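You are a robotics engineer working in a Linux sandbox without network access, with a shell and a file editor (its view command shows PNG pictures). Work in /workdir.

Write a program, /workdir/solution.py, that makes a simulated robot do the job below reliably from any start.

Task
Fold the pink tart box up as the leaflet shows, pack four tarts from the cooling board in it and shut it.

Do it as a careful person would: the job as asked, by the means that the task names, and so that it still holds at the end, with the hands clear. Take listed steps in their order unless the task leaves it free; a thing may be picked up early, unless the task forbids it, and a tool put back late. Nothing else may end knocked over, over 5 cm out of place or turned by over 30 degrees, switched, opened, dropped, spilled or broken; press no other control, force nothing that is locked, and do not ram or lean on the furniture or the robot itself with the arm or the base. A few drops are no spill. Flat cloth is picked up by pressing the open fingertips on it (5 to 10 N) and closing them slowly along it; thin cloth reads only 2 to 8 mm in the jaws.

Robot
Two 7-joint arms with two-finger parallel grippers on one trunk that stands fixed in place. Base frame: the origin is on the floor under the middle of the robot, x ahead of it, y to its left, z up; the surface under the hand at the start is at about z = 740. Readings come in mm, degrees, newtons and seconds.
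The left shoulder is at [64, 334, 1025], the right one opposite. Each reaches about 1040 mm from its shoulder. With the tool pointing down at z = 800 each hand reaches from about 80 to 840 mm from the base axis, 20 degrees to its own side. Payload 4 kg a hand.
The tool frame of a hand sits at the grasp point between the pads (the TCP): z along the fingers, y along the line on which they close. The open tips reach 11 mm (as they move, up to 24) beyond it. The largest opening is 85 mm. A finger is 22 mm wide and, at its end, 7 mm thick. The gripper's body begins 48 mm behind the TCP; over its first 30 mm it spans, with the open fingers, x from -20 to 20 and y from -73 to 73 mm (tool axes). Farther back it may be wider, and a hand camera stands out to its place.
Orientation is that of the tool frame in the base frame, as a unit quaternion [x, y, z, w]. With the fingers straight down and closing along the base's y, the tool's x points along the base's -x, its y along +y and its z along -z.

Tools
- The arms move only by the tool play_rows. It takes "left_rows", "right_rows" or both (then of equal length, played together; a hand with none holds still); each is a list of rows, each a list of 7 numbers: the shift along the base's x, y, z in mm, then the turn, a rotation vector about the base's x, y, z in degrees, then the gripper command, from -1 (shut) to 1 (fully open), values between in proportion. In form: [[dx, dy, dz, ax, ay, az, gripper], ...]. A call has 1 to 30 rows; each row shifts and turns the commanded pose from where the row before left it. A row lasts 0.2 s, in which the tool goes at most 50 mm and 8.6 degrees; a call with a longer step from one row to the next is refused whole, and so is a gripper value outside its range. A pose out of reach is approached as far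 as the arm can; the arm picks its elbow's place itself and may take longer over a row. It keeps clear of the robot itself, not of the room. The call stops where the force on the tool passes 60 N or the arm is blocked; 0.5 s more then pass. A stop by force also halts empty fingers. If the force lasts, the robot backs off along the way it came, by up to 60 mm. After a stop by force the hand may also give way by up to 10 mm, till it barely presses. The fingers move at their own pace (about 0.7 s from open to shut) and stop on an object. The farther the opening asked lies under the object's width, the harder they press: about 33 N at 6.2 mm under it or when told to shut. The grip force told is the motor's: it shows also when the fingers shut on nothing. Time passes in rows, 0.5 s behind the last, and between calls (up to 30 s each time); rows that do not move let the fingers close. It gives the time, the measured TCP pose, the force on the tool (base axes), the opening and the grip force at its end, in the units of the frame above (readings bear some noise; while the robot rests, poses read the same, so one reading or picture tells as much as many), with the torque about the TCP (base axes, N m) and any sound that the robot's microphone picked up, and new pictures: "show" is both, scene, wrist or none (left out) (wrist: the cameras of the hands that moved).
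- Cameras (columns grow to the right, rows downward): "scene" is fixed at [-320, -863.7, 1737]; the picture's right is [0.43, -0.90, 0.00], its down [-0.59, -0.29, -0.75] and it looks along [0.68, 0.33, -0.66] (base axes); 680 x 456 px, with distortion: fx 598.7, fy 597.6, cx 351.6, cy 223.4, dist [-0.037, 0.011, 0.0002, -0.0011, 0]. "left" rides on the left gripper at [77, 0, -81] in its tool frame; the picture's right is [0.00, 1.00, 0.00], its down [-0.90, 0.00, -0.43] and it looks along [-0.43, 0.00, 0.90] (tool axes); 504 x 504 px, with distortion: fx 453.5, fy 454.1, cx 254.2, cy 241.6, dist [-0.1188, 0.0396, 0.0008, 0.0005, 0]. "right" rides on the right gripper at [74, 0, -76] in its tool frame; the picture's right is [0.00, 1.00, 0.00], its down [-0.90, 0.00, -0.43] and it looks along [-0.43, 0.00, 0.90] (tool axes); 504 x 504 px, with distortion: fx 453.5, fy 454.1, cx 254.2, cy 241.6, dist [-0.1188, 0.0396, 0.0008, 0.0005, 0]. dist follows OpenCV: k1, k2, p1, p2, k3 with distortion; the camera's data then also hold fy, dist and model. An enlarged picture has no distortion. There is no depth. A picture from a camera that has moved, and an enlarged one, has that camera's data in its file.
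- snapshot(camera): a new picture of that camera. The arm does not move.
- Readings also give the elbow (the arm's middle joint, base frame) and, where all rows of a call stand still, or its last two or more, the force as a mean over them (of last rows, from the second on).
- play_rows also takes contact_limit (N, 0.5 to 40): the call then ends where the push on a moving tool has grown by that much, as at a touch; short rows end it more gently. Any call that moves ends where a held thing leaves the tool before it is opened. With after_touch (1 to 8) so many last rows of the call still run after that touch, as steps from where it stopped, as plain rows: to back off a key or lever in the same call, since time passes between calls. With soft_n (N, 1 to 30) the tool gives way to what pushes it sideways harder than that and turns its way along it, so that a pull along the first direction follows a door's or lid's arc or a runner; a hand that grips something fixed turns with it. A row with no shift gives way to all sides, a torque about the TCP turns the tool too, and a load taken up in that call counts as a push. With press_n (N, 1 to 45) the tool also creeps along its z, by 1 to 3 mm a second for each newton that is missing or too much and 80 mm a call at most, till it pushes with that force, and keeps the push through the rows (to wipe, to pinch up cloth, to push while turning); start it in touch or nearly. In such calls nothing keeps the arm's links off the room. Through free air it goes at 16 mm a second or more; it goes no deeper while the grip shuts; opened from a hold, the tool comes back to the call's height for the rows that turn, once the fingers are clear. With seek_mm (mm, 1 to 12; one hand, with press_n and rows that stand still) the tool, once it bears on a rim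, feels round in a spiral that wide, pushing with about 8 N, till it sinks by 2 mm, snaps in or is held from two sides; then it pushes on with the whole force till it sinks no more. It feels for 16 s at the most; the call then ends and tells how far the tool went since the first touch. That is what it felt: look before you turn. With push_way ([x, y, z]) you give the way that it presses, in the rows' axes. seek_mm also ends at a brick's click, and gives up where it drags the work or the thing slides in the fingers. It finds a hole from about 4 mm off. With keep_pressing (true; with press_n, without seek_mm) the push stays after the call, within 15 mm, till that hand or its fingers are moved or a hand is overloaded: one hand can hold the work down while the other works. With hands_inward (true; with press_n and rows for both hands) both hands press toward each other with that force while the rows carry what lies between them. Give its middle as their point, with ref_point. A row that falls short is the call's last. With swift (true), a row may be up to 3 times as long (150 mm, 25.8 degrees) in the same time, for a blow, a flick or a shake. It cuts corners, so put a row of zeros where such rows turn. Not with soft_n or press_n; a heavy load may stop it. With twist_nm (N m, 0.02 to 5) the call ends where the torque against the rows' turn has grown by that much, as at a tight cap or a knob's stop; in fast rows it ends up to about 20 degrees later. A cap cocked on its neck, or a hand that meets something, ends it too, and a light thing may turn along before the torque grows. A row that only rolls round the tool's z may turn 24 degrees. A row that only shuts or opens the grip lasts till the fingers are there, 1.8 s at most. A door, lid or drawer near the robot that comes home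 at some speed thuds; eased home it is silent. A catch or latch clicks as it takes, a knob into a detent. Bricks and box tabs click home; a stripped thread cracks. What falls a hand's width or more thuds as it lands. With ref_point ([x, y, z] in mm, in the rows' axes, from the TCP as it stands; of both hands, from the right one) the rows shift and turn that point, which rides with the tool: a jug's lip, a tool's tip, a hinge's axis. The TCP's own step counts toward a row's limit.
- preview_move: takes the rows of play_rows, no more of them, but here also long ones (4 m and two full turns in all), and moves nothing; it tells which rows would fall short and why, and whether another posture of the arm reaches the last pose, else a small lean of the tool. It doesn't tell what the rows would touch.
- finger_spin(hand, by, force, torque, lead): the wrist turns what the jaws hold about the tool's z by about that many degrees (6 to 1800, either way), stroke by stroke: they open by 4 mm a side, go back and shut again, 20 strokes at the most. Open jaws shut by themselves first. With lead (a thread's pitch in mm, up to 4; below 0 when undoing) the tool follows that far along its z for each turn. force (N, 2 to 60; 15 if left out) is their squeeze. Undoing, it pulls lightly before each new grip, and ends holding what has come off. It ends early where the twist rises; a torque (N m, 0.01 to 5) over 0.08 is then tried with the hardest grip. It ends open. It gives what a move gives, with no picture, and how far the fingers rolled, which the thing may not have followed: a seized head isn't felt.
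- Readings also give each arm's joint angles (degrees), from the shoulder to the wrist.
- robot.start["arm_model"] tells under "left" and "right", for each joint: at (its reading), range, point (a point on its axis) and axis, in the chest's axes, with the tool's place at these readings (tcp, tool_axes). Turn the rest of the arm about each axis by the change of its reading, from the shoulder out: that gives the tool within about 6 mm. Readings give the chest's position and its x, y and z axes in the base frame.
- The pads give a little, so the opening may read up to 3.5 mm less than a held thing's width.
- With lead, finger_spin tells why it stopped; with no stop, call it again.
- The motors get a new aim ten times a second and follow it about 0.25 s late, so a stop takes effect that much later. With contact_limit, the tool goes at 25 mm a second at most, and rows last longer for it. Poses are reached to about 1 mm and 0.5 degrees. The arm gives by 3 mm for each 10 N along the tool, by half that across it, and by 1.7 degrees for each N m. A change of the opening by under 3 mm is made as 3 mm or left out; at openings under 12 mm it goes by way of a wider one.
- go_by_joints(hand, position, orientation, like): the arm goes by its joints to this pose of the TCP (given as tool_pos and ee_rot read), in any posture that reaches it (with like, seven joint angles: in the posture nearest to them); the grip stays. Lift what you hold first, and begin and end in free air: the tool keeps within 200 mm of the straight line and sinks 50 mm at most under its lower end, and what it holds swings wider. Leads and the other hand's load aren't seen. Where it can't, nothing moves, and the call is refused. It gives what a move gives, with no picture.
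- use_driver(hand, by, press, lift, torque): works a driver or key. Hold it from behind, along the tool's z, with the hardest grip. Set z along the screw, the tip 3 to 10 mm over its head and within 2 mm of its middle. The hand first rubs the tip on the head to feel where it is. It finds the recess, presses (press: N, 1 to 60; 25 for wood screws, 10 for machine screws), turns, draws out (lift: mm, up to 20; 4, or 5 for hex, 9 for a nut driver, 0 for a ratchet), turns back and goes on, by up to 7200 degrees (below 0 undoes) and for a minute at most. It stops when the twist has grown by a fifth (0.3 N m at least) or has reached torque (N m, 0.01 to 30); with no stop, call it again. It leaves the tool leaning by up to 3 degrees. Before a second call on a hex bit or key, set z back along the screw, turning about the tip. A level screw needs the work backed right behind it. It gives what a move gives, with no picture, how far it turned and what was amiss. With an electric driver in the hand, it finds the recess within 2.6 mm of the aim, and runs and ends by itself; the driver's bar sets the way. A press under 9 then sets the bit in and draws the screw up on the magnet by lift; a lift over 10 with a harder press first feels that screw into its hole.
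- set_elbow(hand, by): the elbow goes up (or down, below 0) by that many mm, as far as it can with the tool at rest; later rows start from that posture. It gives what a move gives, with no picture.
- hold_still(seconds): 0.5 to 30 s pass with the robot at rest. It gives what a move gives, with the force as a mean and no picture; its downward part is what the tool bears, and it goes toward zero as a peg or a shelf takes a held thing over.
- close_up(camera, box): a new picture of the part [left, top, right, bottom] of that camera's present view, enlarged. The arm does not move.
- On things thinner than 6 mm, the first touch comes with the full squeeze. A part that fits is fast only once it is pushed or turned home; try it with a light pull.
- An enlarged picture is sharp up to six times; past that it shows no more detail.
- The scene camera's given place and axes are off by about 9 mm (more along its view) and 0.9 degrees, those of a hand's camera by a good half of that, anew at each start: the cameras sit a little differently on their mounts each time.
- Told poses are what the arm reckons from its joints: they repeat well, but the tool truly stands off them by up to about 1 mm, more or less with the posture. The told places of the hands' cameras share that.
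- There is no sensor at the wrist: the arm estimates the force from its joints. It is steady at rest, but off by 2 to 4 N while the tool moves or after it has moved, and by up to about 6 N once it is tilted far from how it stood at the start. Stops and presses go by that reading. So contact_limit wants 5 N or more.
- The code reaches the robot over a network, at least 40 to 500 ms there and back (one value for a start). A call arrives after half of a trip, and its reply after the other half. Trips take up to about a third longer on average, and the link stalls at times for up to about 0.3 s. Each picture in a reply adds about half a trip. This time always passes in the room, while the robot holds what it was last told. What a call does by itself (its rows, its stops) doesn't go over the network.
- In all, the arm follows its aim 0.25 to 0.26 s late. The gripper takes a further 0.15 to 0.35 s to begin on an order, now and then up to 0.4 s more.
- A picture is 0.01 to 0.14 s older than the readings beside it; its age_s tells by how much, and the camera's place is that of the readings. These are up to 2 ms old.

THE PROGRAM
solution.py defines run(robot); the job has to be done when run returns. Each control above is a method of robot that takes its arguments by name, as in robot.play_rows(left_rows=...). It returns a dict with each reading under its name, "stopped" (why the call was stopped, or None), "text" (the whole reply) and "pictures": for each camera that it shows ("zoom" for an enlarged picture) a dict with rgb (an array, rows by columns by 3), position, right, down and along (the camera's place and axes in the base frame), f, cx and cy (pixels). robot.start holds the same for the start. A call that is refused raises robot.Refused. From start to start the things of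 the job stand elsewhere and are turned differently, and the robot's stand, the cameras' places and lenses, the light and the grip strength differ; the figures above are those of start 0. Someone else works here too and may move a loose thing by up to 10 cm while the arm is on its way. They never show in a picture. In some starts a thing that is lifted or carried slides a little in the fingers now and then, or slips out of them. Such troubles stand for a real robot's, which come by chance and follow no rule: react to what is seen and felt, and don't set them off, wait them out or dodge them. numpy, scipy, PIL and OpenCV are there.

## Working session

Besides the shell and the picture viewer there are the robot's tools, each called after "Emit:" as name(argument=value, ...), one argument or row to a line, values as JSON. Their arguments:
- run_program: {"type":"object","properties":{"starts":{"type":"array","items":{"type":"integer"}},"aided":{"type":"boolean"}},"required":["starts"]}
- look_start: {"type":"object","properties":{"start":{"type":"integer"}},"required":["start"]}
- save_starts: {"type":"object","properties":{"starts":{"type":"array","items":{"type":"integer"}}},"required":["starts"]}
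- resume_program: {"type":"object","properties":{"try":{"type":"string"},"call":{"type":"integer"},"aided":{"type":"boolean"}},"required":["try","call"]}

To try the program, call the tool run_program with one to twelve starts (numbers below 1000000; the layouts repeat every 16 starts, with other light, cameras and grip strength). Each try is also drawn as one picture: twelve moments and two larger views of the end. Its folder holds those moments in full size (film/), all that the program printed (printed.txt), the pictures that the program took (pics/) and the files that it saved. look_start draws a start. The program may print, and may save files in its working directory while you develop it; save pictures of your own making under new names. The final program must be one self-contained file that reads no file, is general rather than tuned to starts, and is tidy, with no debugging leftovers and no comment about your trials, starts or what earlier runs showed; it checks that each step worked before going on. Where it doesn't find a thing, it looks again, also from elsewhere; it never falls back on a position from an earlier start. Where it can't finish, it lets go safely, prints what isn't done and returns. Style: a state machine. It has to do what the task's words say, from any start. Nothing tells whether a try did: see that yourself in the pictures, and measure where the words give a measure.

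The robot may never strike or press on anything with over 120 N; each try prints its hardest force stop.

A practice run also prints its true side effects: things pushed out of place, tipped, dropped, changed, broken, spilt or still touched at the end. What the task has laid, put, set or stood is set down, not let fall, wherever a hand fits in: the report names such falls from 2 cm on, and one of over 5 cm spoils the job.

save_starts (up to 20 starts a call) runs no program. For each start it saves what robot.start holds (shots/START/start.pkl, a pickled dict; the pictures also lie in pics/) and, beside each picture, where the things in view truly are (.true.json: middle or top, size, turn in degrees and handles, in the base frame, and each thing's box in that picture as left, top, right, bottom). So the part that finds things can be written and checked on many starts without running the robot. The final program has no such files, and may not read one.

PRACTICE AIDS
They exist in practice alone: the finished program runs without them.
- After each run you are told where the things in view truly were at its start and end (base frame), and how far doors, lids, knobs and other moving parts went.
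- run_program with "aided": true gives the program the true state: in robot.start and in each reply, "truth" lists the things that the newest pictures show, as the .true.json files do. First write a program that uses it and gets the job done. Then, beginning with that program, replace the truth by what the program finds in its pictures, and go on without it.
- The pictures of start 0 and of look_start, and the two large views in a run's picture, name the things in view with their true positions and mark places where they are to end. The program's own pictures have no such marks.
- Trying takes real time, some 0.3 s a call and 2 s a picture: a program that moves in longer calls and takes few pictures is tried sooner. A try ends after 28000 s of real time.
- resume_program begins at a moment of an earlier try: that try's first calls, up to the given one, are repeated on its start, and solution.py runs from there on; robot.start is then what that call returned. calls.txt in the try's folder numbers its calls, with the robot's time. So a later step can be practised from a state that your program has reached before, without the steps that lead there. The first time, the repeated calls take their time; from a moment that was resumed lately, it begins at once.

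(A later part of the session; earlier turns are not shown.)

```bash
cd /workdir; ls; wc -l src/*.py; cat dv.py
```

```text
__pycache__
core.py
dev.py
dv.py
lib.py
lib_proto.py
pics
runs
sheet.py
shots
solution.py
src
stages.py
stages_proto.py
start0
t1.py
t2.py
t3.py
t4.py
tab.py
v
  134 src/a_base.py
  340 src/b_sight.py
  237 src/c_arm.py
  130 src/d_push.py
  459 src/e_job.py
 1300 total
import glob,pickle,sys,json
src=''.join(open(f).read() for f in sorted(glob.glob('/workdir/src/[a-z]_*.py')))
open('/workdir/core.py','w').write(src)
from core import *
np.set_printoptions(precision=2,suppress=True,linewidth=180)
def overlay(sight,view,scale=2):
    view.mount(sight.state)
    im=cv2.resize(np.asarray(view.picture['rgb'])[...,::-1],None,fx=scale,fy=scale,interpolation=cv2.INTER_CUBIC).copy()
    im[cv2.resize(view.clear,None,fx=scale,fy=scale)<0.5]//=2
    c,px,n=sight.card.contours(Card.placements(sight.state),view,np.arange(len(sight.card.owner)))
    for p in px: cv2.circle(im,tuple(np.round(((p+0.5)*scale-0.5)*8).astype(int)),10,(0,255,0),-1,cv2.LINE_AA,3)
    return im
def tile(ims,n,f='/workdir/v/s.png'):
    h=max(i.shape[0] for i in ims);w=max(i.shape[1] for i in ims)
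    out=np.zeros((h*((len(ims)+n-1)//n),w*n,3),np.uint8)
    for k,i in enumerate(ims): out[k//n*h:k//n*h+i.shape[0],k%n*w:k%n*w+i.shape[1]]=i
    cv2.imwrite(f,out)
```

```bash
cd /workdir; cat src/a_base.py src/b_sight.py
```

```text
"""Fold the pink tart box, pack four tarts in it and shut it.

The flat blank is pushed until its right side overhangs the table's edge. One hand then holds it
down while the other folds each panel past its place, since card springs back. A hinged model of
the blank, fitted to the hand cameras' pictures, gives its place and every fold angle, and each
state of the job checks its result with that model.

Box frame: origin on the table under the middle of the base, y toward the lid, x toward the robot,
z up. Lengths are in mm, angles in degrees and forces in N.
"""
import itertools
import re
from collections import namedtuple

import cv2
import numpy as np
from scipy.spatial.transform import Rotation


class Failure(Exception):
    """A step did not work; the state machine decides whether to try it again."""


# --------------------------------------------------------------------------------- geometry

def vec(*values):
    return np.array(values, float)


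UP = vec(0, 0, 1)


def unit(v):
    return np.asarray(v, float) / np.linalg.norm(v)


def cos_sin(degrees):
    return np.cos(np.radians(degrees)), np.sin(np.radians(degrees))


def heading(degrees):
    return vec(*cos_sin(degrees), 0)


def bearing(v):
    return np.degrees(np.arctan2(v[1], v[0]))


def wrap(degrees):
    return (degrees + 180) % 360 - 180


def turn(rotation_vector):
    return Rotation.from_rotvec(np.array(rotation_vector, float), degrees=True).as_matrix()


def turn_vector(matrix):
    return Rotation.from_matrix(matrix).as_rotvec(degrees=True)


class Frame:
    """A level frame, given by its origin and the heading of its x axis in the base frame."""

    def __init__(self, origin=(0, 0, 0), yaw=0):
        self.origin, self.yaw, self.axes = vec(*origin), yaw, turn(UP * yaw)

    def to_base(self, points):
        return np.asarray(points, float) @ self.axes.T + self.origin

    def from_base(self, points):
        return (np.asarray(points, float) - self.origin) @ self.axes


BASE = Frame()


# --------------------------------------------------------------------------------- the blank

CARD = 3.0
Panel = namedtuple('Panel', 'parent hinge out length outline')


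def both_halves(half):
    return half + [(-x, y) for x, y in reversed(half)]


def lay_out_panels():
    """Each panel's parent, hinge point, direction away from the hinge, length and outline."""
    def panel(parent, x, y, out, outline):
        hinge, out, outline = vec(x, y, CARD / 2), vec(*out, 0), np.array(outline, float)
        return Panel(parent, hinge, out, ((outline - hinge[:2]) @ out[:2]).max(), outline)

    def strip(parent, y, half):
        return panel(parent, 0, y, (0, np.sign(y)), both_halves(half))

    panels = {
        'base': panel(None, 0, 0, (0, 1), both_halves([(76.4, -81.5), (76.4, 81.5)])),
        'front wall': strip('base', -81.5, [(76.6, -81.5), (77.8, -88), (77.8, -124.6)]),
        'wall top': strip('front wall', -124.6, [(73.8, -124.6), (73.8, -130.8)]),
        'inner wall': strip('wall top', -130.8, [
            (73.8, -130.8), (71.3, -172.5), (59, -172.5), (57.5, -175.6), (26.5, -175.6),
            (25, -172.5)]),
        'back wall': strip('base', 81.5, [(76.4, 81.5), (76.4, 124.7)]),
        'lid': strip('back wall', 124.7, [(72, 124.7), (72, 277.7)]),
        'flap': strip('lid', 277.7, [(67.5, 277.7), (55.8, 312.6)]),
    }
    for side, sign in (('left', -1), ('right', 1)):
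        def sided(parent, x, y, out, outline):
            return panel(parent, sign * x, y, (sign * out[0], out[1]),
                         [(sign * u, v) for u, v in outline])
        wall = side + ' side'
        panels[wall] = sided('base', 76.4, 0, (1, 0), [
            (76.4, -78.2), (120, -78.2), (120, 78.2), (76.4, 78.2)])
        panels[side + ' back ear'] = sided(wall, 99, 78.2, (0, 1), [
            (79.5, 78.2), (118, 78.2), (118, 108.5), (108, 128.9), (79.5, 128.9)])
        panels[side + ' front ear'] = sided(wall, 99, -78.2, (0, -1), [
            (79.5, -78.2), (118, -78.2), (118, -115), (108, -134.5), (79.5, -134.5)])
        panels[side + ' wing'] = sided('lid', 72, 205, (1, 0), [
            (72, 130.5), (80, 132.5), (89, 139.5), (98, 151), (107.3, 170), (107.3, 257.7),
            (72, 271.2)])
    return panels


PANELS = lay_out_panels()
HINGES = [name for name in PANELS if name != 'base']


def carried_by(hinges):
    """The panels that move when these hinges turn."""
    moved = []
    for name, panel in PANELS.items():
        if name in hinges or panel.parent in moved:
            moved.append(name)
    return moved


class Card:
    """The blank as hinged slabs: pink on both faces and not pink on the cut edges."""

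    CELL, CORNER, SHAPE = 0.25, vec(-130, -185), (2040, 1040)

    def __init__(self):
        self.labels = np.zeros(self.SHAPE, np.uint8)
        rows = []
        for index, panel in enumerate(PANELS.values()):
            cells = np.round((panel.outline - self.CORNER) / self.CELL - 0.5).astype(np.int32)
            cv2.fillPoly(self.labels, [cells], index + 1)
            for a, b in zip(panel.outline, np.roll(panel.outline, -1, 0)):
                count = int(np.linalg.norm(b - a) / 4.5)
                rows += [(index, *(a + (b - a) * (k + 0.5) / count), z, *unit(b - a), 0)
                         for k in range(count) for z in (0, CARD)]
        rows = np.array(rows)
        self.owner, self.points, self.tangents = rows[:, 0].astype(int), rows[:, 1:4], rows[:, 4:]

    @staticmethod
    def placements(state):
        """Turn and shift that take each panel from the flat blank to its place."""
        placed = {}
        for name, panel in PANELS.items():
            if panel.parent is None:
                placed[name] = turn(UP * state['yaw']), vec(state['x'], state['y'], state['z'])
            else:
                axes, shift = placed[panel.parent]
                fold = turn(vec(panel.out[1], -panel.out[0], 0) * state[name])
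                placed[name] = axes @ fold, shift + axes @ (panel.hinge - fold @ panel.hinge)
        return tuple(np.array(part) for part in zip(*placed.values()))

    def edge_points(self, placements, chosen):
        axes, shifts = (part[self.owner[chosen]] for part in placements)
        return (np.einsum('nij,nj->ni', axes, self.points[chosen]) + shifts,
                np.einsum('nij,nj->ni', axes, self.tangents[chosen]))

    def label_at(self, points):
        cells = np.clip((points[:, :2] - self.CORNER) / self.CELL, 0, vec(*self.SHAPE[::-1]) - 1)
        return self.labels[cells[:, 1].astype(int), cells[:, 0].astype(int)]

    def cast(self, placements, eye, targets):
        """Whether each ray from the eye meets pink first, and how far off it meets card."""
        rays = targets - eye
        rays /= np.linalg.norm(rays, axis=1, keepdims=True)
        pink, depth = np.zeros(len(rays), bool), np.full(len(rays), np.inf)
        for label, (axes, shift) in enumerate(zip(*placements), 1):
            start, way = (eye - shift) @ axes, rays @ axes
            near = CARD if start[2] > CARD / 2 else 0.0
            entered = None
            for z in np.linspace(near, CARD - near, 4):
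                along = (z - start[2]) / np.where(np.abs(way[:, 2]) < 1e-6, 1e-6, way[:, 2])
                found = self.label_at(start + way * along[:, None])
                entered = found > 0 if entered is None else entered
                hit = (found == label) & (along > 0) & (along < depth)
                pink[hit], depth[hit] = entered[hit], along[hit]
        return pink, depth

    def contours(self, placements, view, chosen):
        """Those of the chosen edge points that part pink from the rest in a view: their indices,
        their pixels and the picture directions that point out of the pink."""
        points, tangents = self.edge_points(placements, chosen)
        sight = points - view.eye
        across = np.cross(tangents, sight)
        across *= 0.8 / (np.linalg.norm(across, axis=1, keepdims=True) + 1e-9)
        pink, depth = (part.reshape(2, -1) for part in self.cast(
            placements, view.eye, np.vstack([points - across, points + across])))
        pixels = view.project(points)
        keep = ((pink[0] != pink[1]) & (view.sample(view.clear, pixels) > 0.99)
                & (depth.min(0) > np.linalg.norm(sight, axis=1) - 8))
        ahead = view.project(points + tangents) - pixels
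        normals = ahead[:, ::-1] * (1, -1) / (np.linalg.norm(ahead, axis=1, keepdims=True) + 1e-9)
        side = ((view.project(points + across) - pixels) * normals).sum(1)
        normals *= (np.sign(side) * np.where(pink[0], 1, -1))[:, None]
        return chosen[keep], pixels[keep], normals[keep]


# --------------------------------------------------------------------------------- seeing

OFF_PICTURE = -9999.0


class View:
    """One picture, its camera and how pink each pixel is."""

    def __init__(self, camera, picture, hidden=()):
        self.camera, self.picture = camera, picture
        self.told_axes = np.array([picture[key] for key in ('right', 'down', 'along')], float).T
        self.eye, self.axes = vec(*picture['position']), self.told_axes
        self.rgb = cv2.GaussianBlur(np.asarray(picture['rgb'], np.float32), (0, 0), 0.7)
        red, green, blue = cv2.split(self.rgb)
        total = red + green + blue + 30
        tint = (red + blue - 2 * green) / total
        counts, steps = np.histogram(tint[total > 150], 24, (-0.06, 0.045))
        neutral = float(steps[np.convolve(counts, (1, 2, 1), 'same').argmax()] + 0.002)
        self.pinkness = (tint - neutral) * total
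        self.pink = np.clip((tint - neutral - 0.02) / 0.05, 0, 1)
        self.clear = np.zeros(total.shape, np.float32)
        self.clear[4:-4, 4:-4] = 1
        for corners in hidden:
            pixels = self.project(corners, 25)
            if (pixels != OFF_PICTURE).all():
                cv2.fillConvexPoly(self.clear, cv2.convexHull(np.round(pixels).astype(np.int32)), 0)

    def mount(self, state):
        """Take in the camera's offsets from its told place."""
        offsets = [state.get((self.camera, k), 0) for k in range(6)]
        self.eye = self.picture['position'] + self.told_axes @ offsets[:3]
        self.axes = self.told_axes @ turn(offsets[3:])

    def project(self, points, widest=1.0):
        local = (points - self.eye) @ self.axes
        flat = local[..., :2] / np.maximum(local[..., 2:], 1e-3)
        x, y = flat[..., 0], flat[..., 1]
        k1, k2, p1, p2, k3 = self.picture.get('dist', np.zeros(5))
        r2 = np.minimum(x * x + y * y, 1.0)
        scale = 1 + r2 * (k1 + r2 * (k2 + r2 * k3))
        u = x * scale + 2 * p1 * x * y + p2 * (r2 + 2 * x * x)
        v = y * scale + 2 * p2 * x * y + p1 * (r2 + 2 * y * y)
        pixels = np.stack([self.picture['f'] * u + self.picture['cx'],
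                           self.picture.get('fy', self.picture['f']) * v + self.picture['cy']], -1)
        return np.where((x * x + y * y < widest)[..., None], pixels, OFF_PICTURE)

    @staticmethod
    def sample(image, pixels):
        """The image's values at these pixels, zero outside it."""
        if pixels.size == 0:
            return np.zeros(pixels.shape[:-1] + image.shape[2:])
        grid = pixels.astype(np.float32)
        values = cv2.remap(image, grid if grid.ndim == 3 else grid[None], None, cv2.INTER_LINEAR)
        return values if grid.ndim == 3 else values[0]


def level_grid(frame, xs, ys, z=0.0):
    """Base frame points of a level grid; its rows run along the frame's x."""
    x, y = np.meshgrid(xs, ys)
    return frame.to_base(np.stack([x, y, np.full(x.shape, float(z))], -1))


class Sight:
    """What is known of the box's place, its fold angles and the cameras' mounts."""

    def __init__(self, table_height):
        self.card = Card()
        self.state = {'x': 0.0, 'y': 0.0, 'z': table_height, 'yaw': 0.0,
                      **{name: 0.0 for name in HINGES}}

    @property
    def box(self):
        return Frame([self.state[key] for key in 'xyz'], self.state['yaw'])

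    def measure(self, view, reach, panels=tuple(PANELS)):
        """Pair the model's contours with the steps in pinkness up to reach pixels away."""
        view.mount(self.state)
        wanted = np.array([name in panels for name in PANELS])[self.card.owner]
        chosen, pixels, normals = self.card.contours(
            Card.placements(self.state), view, np.flatnonzero(wanted))
        offsets = np.arange(-reach - 1.5, reach + 1.6, 0.5)
        line = pixels[:, None] + normals[:, None] * offsets[:, None]
        amount, share = view.sample(view.pinkness, line), view.sample(view.pink, line)
        drop, offsets = amount[:, :-4] - amount[:, 4:], offsets[2:-2]
        merit = ((share[:, :-4] - share[:, 4:] + drop / 60)
                 * np.exp(-0.5 * (offsets / (0.8 * reach)) ** 2))
        best = offsets[merit.argmax(1)][:, None]
        weights = np.maximum(drop, 0) ** 2 * (np.abs(offsets - best) <= 1.5) + 1e-9
        shift = (weights * offsets).sum(1) / weights.sum(1)
        found = merit.max(1, initial=0) > 0.3
        return chosen[found], (pixels + normals * shift[:, None])[found], normals[found], len(found)

    def misfit(self, state, views, pairs):
        placements, parts = Card.placements(state), []
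        for view, (chosen, pixels, normals, _) in zip(views, pairs):
            view.mount(state)
            points = self.card.edge_points(placements, chosen)[0]
            parts.append(((view.project(points) - pixels) * normals).sum(1))
        return np.concatenate(parts)

    def fit(self, views, spreads, reaches=(10, 6, 3, 2)):
        """Adjust the named parts of the state, each held to its present value by its spread.
        Returns for each view the share of the model's contour that is found in place."""
        names = list(spreads)
        prior = np.array([self.state.setdefault(name, 0.0) for name in names])
        stiffness = np.array([spreads[name] for name in names], float) ** -2
        for reach in reaches:
            pairs = [self.measure(view, reach) for view in views]
            errors = self.misfit(self.state, views, pairs)
            slopes = np.stack([
                self.misfit({**self.state, name: self.state[name] + 0.01}, views, pairs) - errors
                for name in names], 1) / 0.01
            now, step = np.array([self.state[name] for name in names]), np.zeros(len(names))
            for _ in range(6):
                weighted = slopes.T * 0.2 / (1 + ((errors + slopes @ step) * 4 / reach) ** 2)
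                step = np.linalg.solve(weighted @ slopes + np.diag(stiffness),
                                       stiffness * (prior - now) - weighted @ errors)
            self.state.update(zip(names, now + step))
        return [float((np.abs(self.misfit(self.state, [view], [pair])) < 1.5).sum()
                      / max(pair[3], 40)) for view, pair in zip(views, pairs)]

    def scan(self, view, ranges):
        """Set these hinges to the angles, out of their ranges, that explain the picture best."""
        panels = carried_by(ranges)

        def merit(angles):
            self.state.update(zip(ranges, angles))
            pair = self.measure(view, 3, panels)
            close = np.exp(-0.5 * (self.misfit(self.state, [view], [pair]) / 2.5) ** 2).sum()
            return close - 0.4 * pair[3]

        self.state.update(zip(ranges, max(itertools.product(*ranges.values()), key=merit)))

    def locate(self, views, radius, turns):
        """Search round the present place for where the model's pink shape matches the pictures.
        Returns the share of that shape that was seen to match."""
        cell, box = 4.0, self.box
        near, wide = (np.arange(-count, count + 1) * cell for count in (92, 92 + int(radius / cell)))
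        evidence, seen = 0, 0
        for view in views:
            view.mount(self.state)
            pixels = view.project(level_grid(box, wide, wide, CARD))
            evidence += view.sample((2 * view.pink - 1) * view.clear, pixels)
            seen += view.sample(view.clear, pixels)
        evidence = (evidence / np.maximum(seen, 1)).astype(np.float32)
        targets = level_grid(box, near, near, CARD).reshape(-1, 3)
        shape = self.card.cast(Card.placements(self.state), views[0].eye, targets)[0]
        shape = shape.reshape(len(near), -1).astype(np.float32)
        template = 2 * shape - cv2.dilate(shape, np.ones((15, 15)))
        results = []
        for angle in turns:
            turned = cv2.warpAffine(
                template, cv2.getRotationMatrix2D((92, 92), -float(angle), 1), template.shape)
            _, score, _, (i, j) = cv2.minMaxLoc(cv2.matchTemplate(evidence, turned, cv2.TM_CCORR))
            results.append((score, wide[i + 92], wide[j + 92], angle))
        score, x, y, angle = max(results)
        self.state['x'], self.state['y'], _ = box.to_base((x, y, 0))
        self.state['yaw'] = wrap(box.yaw + angle)
        return score / np.abs(template).sum()


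def colours(view, pixels):
    """Log brightness and two hues at these pixels."""
    red, green, blue = np.moveaxis(view.sample(view.rgb, pixels), -1, 0)
    total = red + green + blue + 30
    return np.dstack([np.log(total), (red - green) / total, (green - blue) / total])


class Table:
    """The table's near edge and the free room on it, from several views of the flat blank.

    Only what lies in the table's plane stays in place from view to view. The frame has its origin
    on the edge and its x axis pointing off the table.
    """

    CELL = 2.0
    SPAN = np.arange(-500, 500.1, CELL)

    def __init__(self, sight, views):
        middle = sight.box.to_base((0, 55, 0))
        self.ground = Frame(middle, bearing(-middle))
        grid = level_grid(self.ground, self.SPAN, self.SPAN)
        card = sight.card.label_at(sight.box.from_base(grid).reshape(-1, 3)).reshape(grid.shape[:2])
        away = cv2.distanceTransform((card == 0).astype(np.uint8), cv2.DIST_L2, 5) * self.CELL
        pictures, valid = [], []
        for view in views:
            view.mount(sight.state)
            pixels = view.project(grid)
            pictures.append(colours(view, pixels))
            valid.append(cv2.erode(view.sample(view.clear, pixels), np.ones((5, 5))) > 0.99)
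        pictures, valid = np.array(pictures), np.array(valid) & (away > 7)
        beside = valid & (away < 30)
        pictures -= np.median(pictures[beside], 0)
        hue = np.linalg.norm(pictures[..., 1:], axis=-1)
        plain = np.exp(-(hue / 0.035) ** 2 - (pictures[..., 0] / 0.45) ** 2)
        plain = np.where(valid, plain, 0).sum(0) / np.maximum(valid.sum(0), 1)
        self.frame = self.find_edge(pictures, valid, plain)
        coloured = np.where(valid, hue > 0.06, True).all(0) & valid.any(0)
        coloured &= self.frame.from_base(grid)[..., 0] < -5
        coloured = cv2.morphologyEx(coloured.astype(np.uint8), cv2.MORPH_OPEN, np.ones((4, 4)))
        self.room = np.minimum(cv2.distanceTransform(1 - coloured, cv2.DIST_L2, 5) * self.CELL, 500)

    def find_edge(self, pictures, valid, plain):
        pictures = [cv2.GaussianBlur(picture * (1, 4, 4), (0, 0), 1.0) for picture in pictures]
        down, right = np.array([np.gradient(picture, axis=(0, 1)) for picture in pictures]).swapaxes(0, 1)
        steps = np.sqrt((down ** 2 + right ** 2).sum(-1))
        steps = np.where(valid, steps, np.inf).min(0)
        rows, columns = np.nonzero((valid.sum(0) >= 2) & (steps > 0.015))
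        twice = ((right + 1j * down) ** 2).sum(-1)[:, rows, columns]
        facing = np.angle((twice / (np.abs(twice) + 1e-4) * valid[:, rows, columns]).sum(0)) / 2
        inner = np.stack([columns - 5 * np.cos(facing), rows - 5 * np.sin(facing)], 1)
        strength = np.tanh(steps[rows, columns] / 0.06) * View.sample(plain.astype(np.float32), inner)
        points = np.stack([self.SPAN[columns], self.SPAN[rows]], 1)
        lines = []
        for angle in np.arange(-65, 65, 0.5):
            offsets = points @ cos_sin(angle)
            weights = strength * np.cos(facing - np.radians(angle)) ** 16 * (offsets > 15)
            votes = np.convolve(np.bincount(np.abs(offsets / 2).astype(int), weights, 3), (1, 2, 1), 'same')
            near = weights * steps[rows, columns] * (np.abs(offsets - 2 * votes.argmax() - 1) < 5)
            lines.append((votes.max(), angle, near))
        self.support, angle, weights = max(lines, key=lambda line: line[0], default=(0, 0, 0))
        if self.support < 60:
            raise Failure("the table's edge was not found")
        centre = np.average(points, 0, weights)
        normal = np.linalg.eigh(np.cov(points.T, aweights=weights))[1][:, 0]
        normal *= np.sign(normal @ cos_sin(angle))
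        return Frame(self.ground.to_base((*centre, 0)), self.ground.yaw + bearing(normal))

    def room_at(self, points):
        """Distance from points of the table's frame to the nearest thing on the table."""
        local = self.ground.from_base(self.frame.to_base(points))[..., :2]
        cells = np.clip(np.round((local - self.SPAN[0]) / self.CELL), 0, len(self.SPAN) - 1)
        return self.room[cells[..., 1].astype(int), cells[..., 0].astype(int)]


def find_tarts(view, centre, radius, cell=1.5):
    """Tarts, as (merit, middle of the top), whose tops lie at the height of centre and round it.
    A tart is a golden rim round red jam round a golden star."""
    span = np.arange(-radius - 30, radius + 30, cell)
    grid = level_grid(Frame(centre), span, span)
    pixels = view.project(grid)
    hues, clear = colours(view, pixels), view.sample(view.clear, pixels)
    red = np.clip((hues[..., 1] - hues[..., 2] - 0.14) / 0.1, 0, 1)
    gold = np.clip((hues[..., 2] - 0.07) / 0.06, 0, 1) * np.clip(hues[..., 1] / 0.05, 0, 1)
    offsets = np.arange(-int(32 / cell), int(32 / cell) + 1) * cell
    distance = np.hypot(*np.meshgrid(offsets, offsets))

    def ring(image, inner, outer):
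        kernel = np.clip(np.minimum(distance - inner, outer - distance) / cell + 0.5, 0, 1)
        kernel /= kernel.sum()
        return (cv2.filter2D(image * clear, -1, kernel)
                / np.maximum(cv2.filter2D(clear, -1, kernel), 0.7)).clip(0)

    merit = (ring(red, 14, 21) * ring(gold, 22.5, 25.5) * ring(gold, -1, 6)) ** (1 / 3)
    tarts = []
    while merit.max() > 0.45:
        top = grid[np.unravel_index(merit.argmax(), merit.shape)]
        apart = np.linalg.norm(grid - top, axis=-1)
        weights = np.maximum(merit - 0.9 * merit.max(), 0) * (apart < 10)
        tarts.append((merit.max(), (grid * weights[..., None]).sum((0, 1)) / weights.sum()))
        merit[apart < 40] = 0
    return tarts
```

```bash
cd /workdir; cat src/c_arm.py src/d_push.py
```

```text
# --------------------------------------------------------------------------------- the hands

TIP = 24.4
WRIST = 309.0
NEAREST, FARTHEST = 290.0, 690.0
WIDE = 85.0
Pose = namedtuple('Pose', 'position axes opening', defaults=(None, None, None))
PAUSE = Pose()

TIP_CORNERS = np.array([(x, y, TIP) for x in (-11, 11) for y in (-8, 8)])
FINGER_SKIN = np.array(
    [(x, side * np.interp(back, (0, 37, 51, 88), (8, 13, 30, 62)), TIP - back)
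     for back in np.arange(0, 60, 0.5) for x in (-11, 11) for side in (-1, 1)]
    + [(x, y, TIP) for x in np.linspace(-11, 11, 23) for y in (-8, 8)]
    + [(x, y, TIP) for x in (-11, 11) for y in np.linspace(-8, 8, 17)])


def tip_length(opening):
    """How far the fingertips reach beyond the TCP at this opening."""
    return np.sqrt(57.5 ** 2 - (opening / 2 - 5.7) ** 2) - 32.8


def tool(tilt=0.0, toward=0.0, camera=None):
    """Tool axes pointing down, the wrist leaning by tilt toward a heading. The camera is on the
    upper side unless its heading is given."""
    c, s = cos_sin(tilt)
    z = -(heading(toward) * s + UP * c)
    x = heading(toward + 180 if camera is None else camera)
    x = unit(x - z * (x @ z))
    return np.stack([x, np.cross(z, x), z], 1)


def lowest_point(axes):
    """From the TCP to the middle of the lowest part of the shut fingertips."""
    corners = TIP_CORNERS @ axes.T
    weights = np.exp(5 * (corners[:, 2].min() - corners[:, 2]))
    return weights @ corners / weights.sum()


def jaws(upper, lower, x, lean):
    """The pose that sets the two fingertips' corners at these (y, z) places of the plane at x,
    with the wrist leaning toward +x."""
    upper, lower = vec(x, *upper), vec(x, *lower)
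    opening = np.linalg.norm(upper - lower)
    ahead = np.cross(upper - lower, (1, 0, 0)) / opening
    c, s = cos_sin(lean)
    z, camera = ahead * c - vec(s, 0, 0), -ahead * s - vec(c, 0, 0)
    axes = np.stack([camera, np.cross(z, camera), z], 1)
    return Pose((upper + lower) / 2 - axes @ vec(-11, 0, tip_length(opening)), axes, opening)


class Crease:
    """A panel that turns about a hinge point from the direction out toward the direction inward.
    No part of it lies beyond length, above top or past right."""

    def __init__(self, hinge, out, inward, length, top=np.inf, right=np.inf):
        self.hinge, self.out, self.inward = vec(*hinge), vec(*out), vec(*inward)
        self.length, self.limits = length, vec(right, np.inf, top)

    def directions(self, angle):
        c, s = cos_sin(angle)
        return c * self.out + s * self.inward, c * self.inward - s * self.out

    def touch(self, axes, angle, radius):
        """The pose in which the shut fingers lie against the outer face at this fold angle."""
        along, normal = self.directions(angle)
        axis = np.cross(along, normal)
        corners = TIP_CORNERS @ axes.T
        weights = np.exp(corners @ normal / 2)
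        position = (along * (radius - weights @ corners @ along / weights.sum())
                    - axis * (axes[:, 2] @ axis) * TIP)
        skin = position + FINGER_SKIN @ axes.T
        skin = skin[(skin @ along <= self.length) & (skin + self.hinge <= self.limits).all(1)]
        return Pose(self.hinge + position - normal * ((skin @ normal).max() + CARD / 2), axes)

    def angle_at(self, pose):
        """The fold angle to which the shut fingers push the panel in this pose."""
        skin = pose.position + FINGER_SKIN @ pose.axes.T - self.hinge
        u, v = skin @ self.out, skin @ self.inward
        radii = np.maximum(np.hypot(u, v), CARD)
        angles = np.degrees(np.arctan2(v, u) + np.arcsin(CARD / 2 / radii))
        return angles[radii <= self.length].max(initial=0)


def shifted(pose, *shift):
    return pose._replace(position=pose.position + shift)


def backed(pose, distance):
    return pose._replace(position=pose.position - pose.axes[:, 2] * distance)


class Arm:
    """One arm. Its poses are given in a level frame of the caller's choice."""

    def __init__(self, robot, readings, side):
        self.robot, self.readings, self.side = robot, readings, side
        model, chest = readings['arm_model'][side], np.array(readings['chest axes'], float)
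        self.shoulder = readings['chest position'] + vec(*model['point'][1]) @ chest
        self.roll_sense = np.sign(vec(*model['axis'][6]) @ model['tool_axes'][2])
        self.opening = min(self.read('width'), WIDE)
        self.sounds = ''
        self.settle()

    def read(self, name):
        return self.readings[f'{self.side}_{name}']

    def pose(self, frame=BASE):
        """The measured pose."""
        axes = Rotation.from_quat(self.read('ee_rot')).as_matrix()
        return Pose(frame.from_base(self.read('tool_pos')), frame.axes.T @ axes, self.read('width'))

    def force(self, frame):
        return vec(*self.read('force')) @ frame.axes

    def settle(self):
        """Count further rows from the measured pose; right only in free air or after a stop."""
        self.position, self.axes, _ = self.pose()

    def note(self, reply):
        self.readings.update(reply)
        self.sounds += ' '.join(line for line in reply['text'].splitlines() if 'heard' in line)
        return reply

    def wait(self, seconds):
        self.note(self.robot.hold_still(seconds=seconds))

    def strain(self, frame, poses, farthest=FARTHEST):
        """By how much the wrist would be too near to the shoulder or too far from it."""
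        wrists = frame.to_base([backed(pose, WRIST).position for pose in poses])
        spans = np.linalg.norm(wrists - self.shoulder, axis=1)
        return max(NEAREST - spans.min(), spans.max() - farthest, 0)

    def homeward(self, frame, point):
        """The heading from a point toward the shoulder."""
        return bearing(frame.from_base(self.shoulder) - point)

    def stance(self, frame, points, tilts, headings, camera=None):
        """Tool axes with which the fingertips reach all these points. The tilts and the headings
        of the lean are each given as (wanted, least, most)."""
        def cost(lean):
            axes = tool(*lean, camera)
            poses = [backed(Pose(vec(*point), axes), TIP) for point in points]
            return (abs(lean[0] - tilts[0]) + 0.4 * abs(lean[1] - headings[0])
                    + 3 * self.strain(frame, poses))

        leans = itertools.product(np.arange(tilts[1], tilts[2] + 1, 2),
                                  np.arange(headings[1], headings[2] + 1, 5))
        return tool(*min([(tilts[0], headings[0]), *leans], key=cost), camera)

    def move(self, frame, way, step=45.0, swing=8.0, **options):
        """Go through these poses in straight rows. Returns whether a touch ended the move."""
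        goals, (position, axes, opening) = [], (self.position, self.axes, self.opening)
        for pose in way:
            shift = np.zeros(3) if pose.position is None else frame.to_base(pose.position) - position
            spin = np.zeros(3) if pose.axes is None else turn_vector(frame.axes @ pose.axes @ axes.T)
            opening = opening if pose.opening is None else pose.opening
            count = int(max(np.linalg.norm(shift) / step, np.linalg.norm(spin) / swing) - 1e-6) + 1
            goals += [Pose(position + shift * k / count, turn(spin * k / count) @ axes, opening)
                      for k in range(1, count + 1)]
            position, axes, _ = goals[-1]
        rows = []
        for goal in goals[:30]:
            rows.append([*map(float, goal.position - self.position),
                         *map(float, turn_vector(goal.axes @ self.axes.T)),
                         float(np.clip(goal.opening / 42.6 - 1, -1, 1))])
            self.position, self.axes, self.opening = goal
        reply = self.note(self.robot.play_rows(**{self.side + '_rows': rows}, **options))
        stop, done = reply['stopped'] or '', len(rows)
        short = any('out of reach' in key for key in reply)
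        if stop or short:
            self.settle()
        if 'left the tool' in stop:
            done = int(re.search(r'row (\d+)', stop).group(1))
        elif 'as much as was asked' in stop:
            return True
        elif stop or short:
            raise Failure(f'the {self.side} arm stopped: {stop or "out of reach"}')
        return bool(goals[done:]) and self.move(BASE, goals[done:], step, swing, **options)

    def roll_of(self, pose):
        """The tool's roll from where its camera faces away from the shoulder."""
        out = backed(pose, WRIST).position - self.shoulder
        across = np.cross(UP, out) @ pose.axes
        return np.degrees(np.arctan2(-across[0], -across[1]))

    def travel(self, frame, goal):
        """Go through free air, rolling the way that keeps the last joint in its range."""
        end = Pose(frame.to_base(goal.position), frame.axes @ goal.axes)
        for attempt in range(3):
            self.settle()
            start = Pose(self.position, self.axes)
            normal = np.cross(start.axes[:, 2], end.axes[:, 2])
            sine = np.linalg.norm(normal) + 1e-12
            tilt = normal / sine * np.degrees(np.arctan2(sine, start.axes[:, 2] @ end.axes[:, 2]))
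            twist = turn_vector((turn(tilt) @ start.axes).T @ end.axes)[2]
            joint = self.roll_sense * self.read('joint angles')[6]
            needed = self.roll_of(end) - joint - wrap(self.roll_of(start) - joint)
            twist = needed + wrap(twist - needed)
            shift = end.position - start.position
            count = int(max(np.hypot(twist, np.linalg.norm(tilt)) / 7.9, np.linalg.norm(shift) / 44)) + 1
            way = []
            for share in np.arange(1, count + 1) / count:
                pose = Pose(start.position + shift * share,
                            turn(tilt * share) @ start.axes @ turn(UP * twist * share), goal.opening)
                out = backed(pose, WRIST).position - self.shoulder
                lack = max(265 - np.linalg.norm(out), 0) * (share < 1)
                way.append(shifted(pose, *(unit(out * (1, 1, 0)) * lack)))
            try:
                self.move(BASE, way + [PAUSE])
                return self.settle()
            except Failure as failure:
                if attempt == 2 or 'out of reach' not in str(failure):
                    raise

    def rise(self, frame, height):
        """Lift the tool straight up to this height, if it is lower."""
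        self.settle()
        here = self.pose(frame)
        if here.position[2] < height - 1:
            lift = height - here.position[2]
            self.move(frame, [shifted(Pose(here.position), 0, 0, dz) for dz in (min(8, lift), lift)])
            self.settle()

    def outline(self, whole):
        """Corners of boxes that enclose the fingers, or the whole hand, in the base frame."""
        position, axes, opening = self.pose()
        half, tip = opening / 2, tip_length(opening) + 2
        boxes = [((-13, 13), (sign * (half - 2), sign * (half + 15)), (tip - 45, tip))
                 for sign in (-1, 1)]
        boxes += [((-20, 20), (sign * half, sign * 75), (-50, tip - 38)) for sign in (-1, 1)]
        if whole:
            boxes += [((-22, 22), (-75, 75), (-90, -35)), ((-60, 42), (-42, 42), (-170, -70)),
                      ((40, 92), (-20, 20), (-110, -62)), ((-50, 80), (-50, 50), (-230, -140))]
        return [np.array(list(itertools.product(*box)), float) @ axes.T + position for box in boxes]


# --------------------------------------------------------------------------------- pushing

OVERHANG_EDGE = 40.0
Push = namedtuple('Push', 'start direction length axes result')


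class Pusher:
    """Plans fingertip pushes that bring the box to where its right side overhangs the table.

    Places are (x, y, yaw in radians) of the box's friction centre in the table's frame. The
    fingertip is taken to stick to the card, and the table's friction to resist turning as if it
    acted at the radius of gyration.
    """

    CENTRE, GYRATION = 55j, 135.0
    RUN_UP, STEP, STEPS = 12.0, 3.0, 40

    def __init__(self, sight, table, arm):
        self.table, self.arm = table, arm
        middle = table.frame.from_base(sight.box.to_base((0, self.CENTRE.imag, 0)))
        self.place = complex(*middle[:2]), np.radians(wrap(sight.box.yaw - table.frame.yaw))
        points = sight.card.edge_points(Card.placements(sight.state), np.arange(len(sight.card.owner)))[0]
        hull = cv2.convexHull(sight.box.from_base(points)[:, :2].astype(np.float32))[:, 0]
        hull = hull[:, 0] + 1j * hull[:, 1] - self.CENTRE
        run = np.r_[0, np.cumsum(np.abs(np.roll(hull, -1) - hull))]
        self.rim = np.interp(np.arange(0, run[-1], 30), run, np.r_[hull, hull[0]])
        self.handles = self.list_handles(sight.state)
        shifts = np.arange(-150, 151, 5)
        room = self.room((self.place[0].imag + shifts)[:, None] * 1j - OVERHANG_EDGE + self.rim).min(1)
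        self.goal = self.place[0].imag + shifts[(np.minimum(room, 25) - 0.1 * np.abs(shifts)).argmax()]

    @staticmethod
    def list_handles(state):
        """Where the box can be pushed as it is folded now: point, inward direction and height."""
        handles = []
        for side, sign in (('left', -1), ('right', 1)):
            if state[side + ' side'] < 20:
                handles += [(sign * 119 + 1j * y, -sign, 0) for y in (-100, -55, -15, 20, 55, 95)]
            else:
                x = 78 + 44 * max(cos_sin(state[side + ' side'])[0], 0)
                handles += [(sign * x + 1j * y, -sign, 44) for y in (-60, -20, 20, 60)]
            if state['back wall'] < 10:
                flat = state[side + ' wing'] < 20
                handles += [(sign * (107 if flat else 74) + 1j * y, -sign, 0 if flat else 35)
                            for y in (185, 242)]
        if state['front wall'] < 10:
            handles += [(x - 175j, 1j, 0) for x in (-42, 42)] + [(-172.5j, 1j, 0)]
        elif state['inner wall'] > 70:
            handles += [(x - 83j, 1j, 44) for x in (-50, 0, 50)]
        if state['back wall'] < 10 and state['flap'] < 20:
            handles += [(x + 313j, -1j, 0) for x in (-35, 35)]
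        return handles

    def room(self, points):
        return self.table.room_at(np.stack([points.real, points.imag, 0 * points.real], -1))

    def miss(self, middle, yaw):
        astray = np.maximum(np.abs(middle.imag - self.goal) - 8, 0)
        return np.sqrt((middle.real + OVERHANG_EDGE) ** 2 + (160 * yaw) ** 2 + (0.7 * astray) ** 2)

    def outcomes(self, middle, yaw, points, normals, directions, step):
        """Places after each step of each push from each place, and which of them are safe."""
        spin = np.exp(1j * yaw)[:, None]
        way, first = directions * spin, middle[:, None] + self.rim * spin
        landing = middle[:, None] + points * spin - way * (self.RUN_UP + 11)
        safe = self.room(landing) > np.where(points.imag > 80, 70, 17)
        least_room = np.minimum(self.room(first).min(1) - 1.5, 5)[:, None]
        deepest = np.minimum(first.real.min(1), -190)[:, None] - 12
        middle, yaw, start = middle[:, None], yaw[:, None], yaw[:, None]
        track = []
        for _ in range(int(self.STEP * self.STEPS / step)):
            lever = points * np.exp(1j * yaw)
            inertia, moment = self.GYRATION ** 2 + np.abs(lever) ** 2, lever.conj() * way
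            slide = (self.GYRATION ** 2 * way + moment.real * lever) / inertia
            middle, yaw = middle + slide * step, yaw + moment.imag / inertia * step
            rim = middle[..., None] + self.rim * np.exp(1j * yaw)[..., None]
            safe = (safe & (np.abs(np.angle(slide / normals / np.exp(1j * yaw))) < np.radians(40))
                    & (np.abs(yaw - start) < np.radians(25)) & (rim.real.min(-1) > deepest)
                    & ((middle.real < -25) | (slide.real < 0)) & (self.room(rim).min(-1) > least_room))
            track.append((middle, yaw, safe))
        return (np.stack(part, -1) for part in zip(*track))

    def tool_for(self, point, direction):
        """Axes with which the arm can make this push, or None. Behind the box the tool leans
        forward, to keep the camera off what stands there."""
        ends = [vec(spot.real, spot.imag, 0) for spot in (point - 25 * direction, point + 40 * direction)]
        ahead = np.degrees(np.angle(direction))
        trailing = abs(wrap(ahead - self.arm.homeward(self.table.frame, ends[0]))) < 90
        for tilt in (0, 15, 25, 35)[int(direction.real > 0.5):3 + int(trailing)]:
            axes = tool(tilt, ahead, ahead + 180 * trailing)
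            poses = [Pose(end - lowest_point(axes) + UP * z, axes) for end in ends for z in (0, 60)]
            if self.arm.strain(self.table.frame, poses) == 0:
                return axes
        return None

    def plan(self):
        """The first of the two pushes that together come nearest to the goal."""
        middle, yaw = self.place
        spin, options = np.exp(1j * yaw), []
        for (point, normal, height), slant in itertools.product(self.handles, (-25, 0, 25)):
            point, direction = point - self.CENTRE, normal * np.exp(1j * np.radians(slant))
            axes = self.tool_for(middle + point * spin, direction * spin)
            if axes is not None:
                options.append((point, normal, direction, height, axes, abs(slant)))
        if not options:
            raise Failure('the box is out of reach')
        *pushes, heights, tools, slants = (np.array(part) for part in zip(*options))
        middles, yaws, safe = (part[0] for part in self.outcomes(
            np.array([middle]), np.array([yaw]), *pushes, self.STEP))
        misses = np.where(safe, self.miss(middles, yaws), np.inf)
        costs = misses.copy()
        which, when = np.nonzero(safe & (np.arange(self.STEPS) % 4 == 3))
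        if len(which):
            *places, fine = self.outcomes(middles[which, when], yaws[which, when], *pushes, 2 * self.STEP)
            later = np.where(fine, self.miss(*places), np.inf).min((1, 2))
            costs[which, when] = np.minimum(costs[which, when], later + 4 + 0.12 * misses[which, when])
        costs += 0.03 * slants[:, None]
        best, steps = np.unravel_index(costs.argmin(), costs.shape)
        if not safe[best, steps]:
            raise Failure('no push is free')
        point, _, direction, height, axes, _ = options[best]
        slant = np.angle(direction / options[best][1])
        front = 11 * (axes[2, 2] < -0.999) + max(height, 2) * np.hypot(*axes[:2, 2]) / -axes[2, 2]
        start = middle + (point - direction * (self.RUN_UP + front + 8 * abs(np.tan(slant)))) * spin
        origin = middles[best, steps] - self.CENTRE * np.exp(1j * yaws[best, steps])
        return Push(vec(start.real, start.imag, 0), heading(np.degrees(np.angle(direction * spin))),
                    self.RUN_UP + (steps + 1) * self.STEP, axes,
                    (vec(origin.real, origin.imag, 0), np.degrees(yaws[best, steps])))
```

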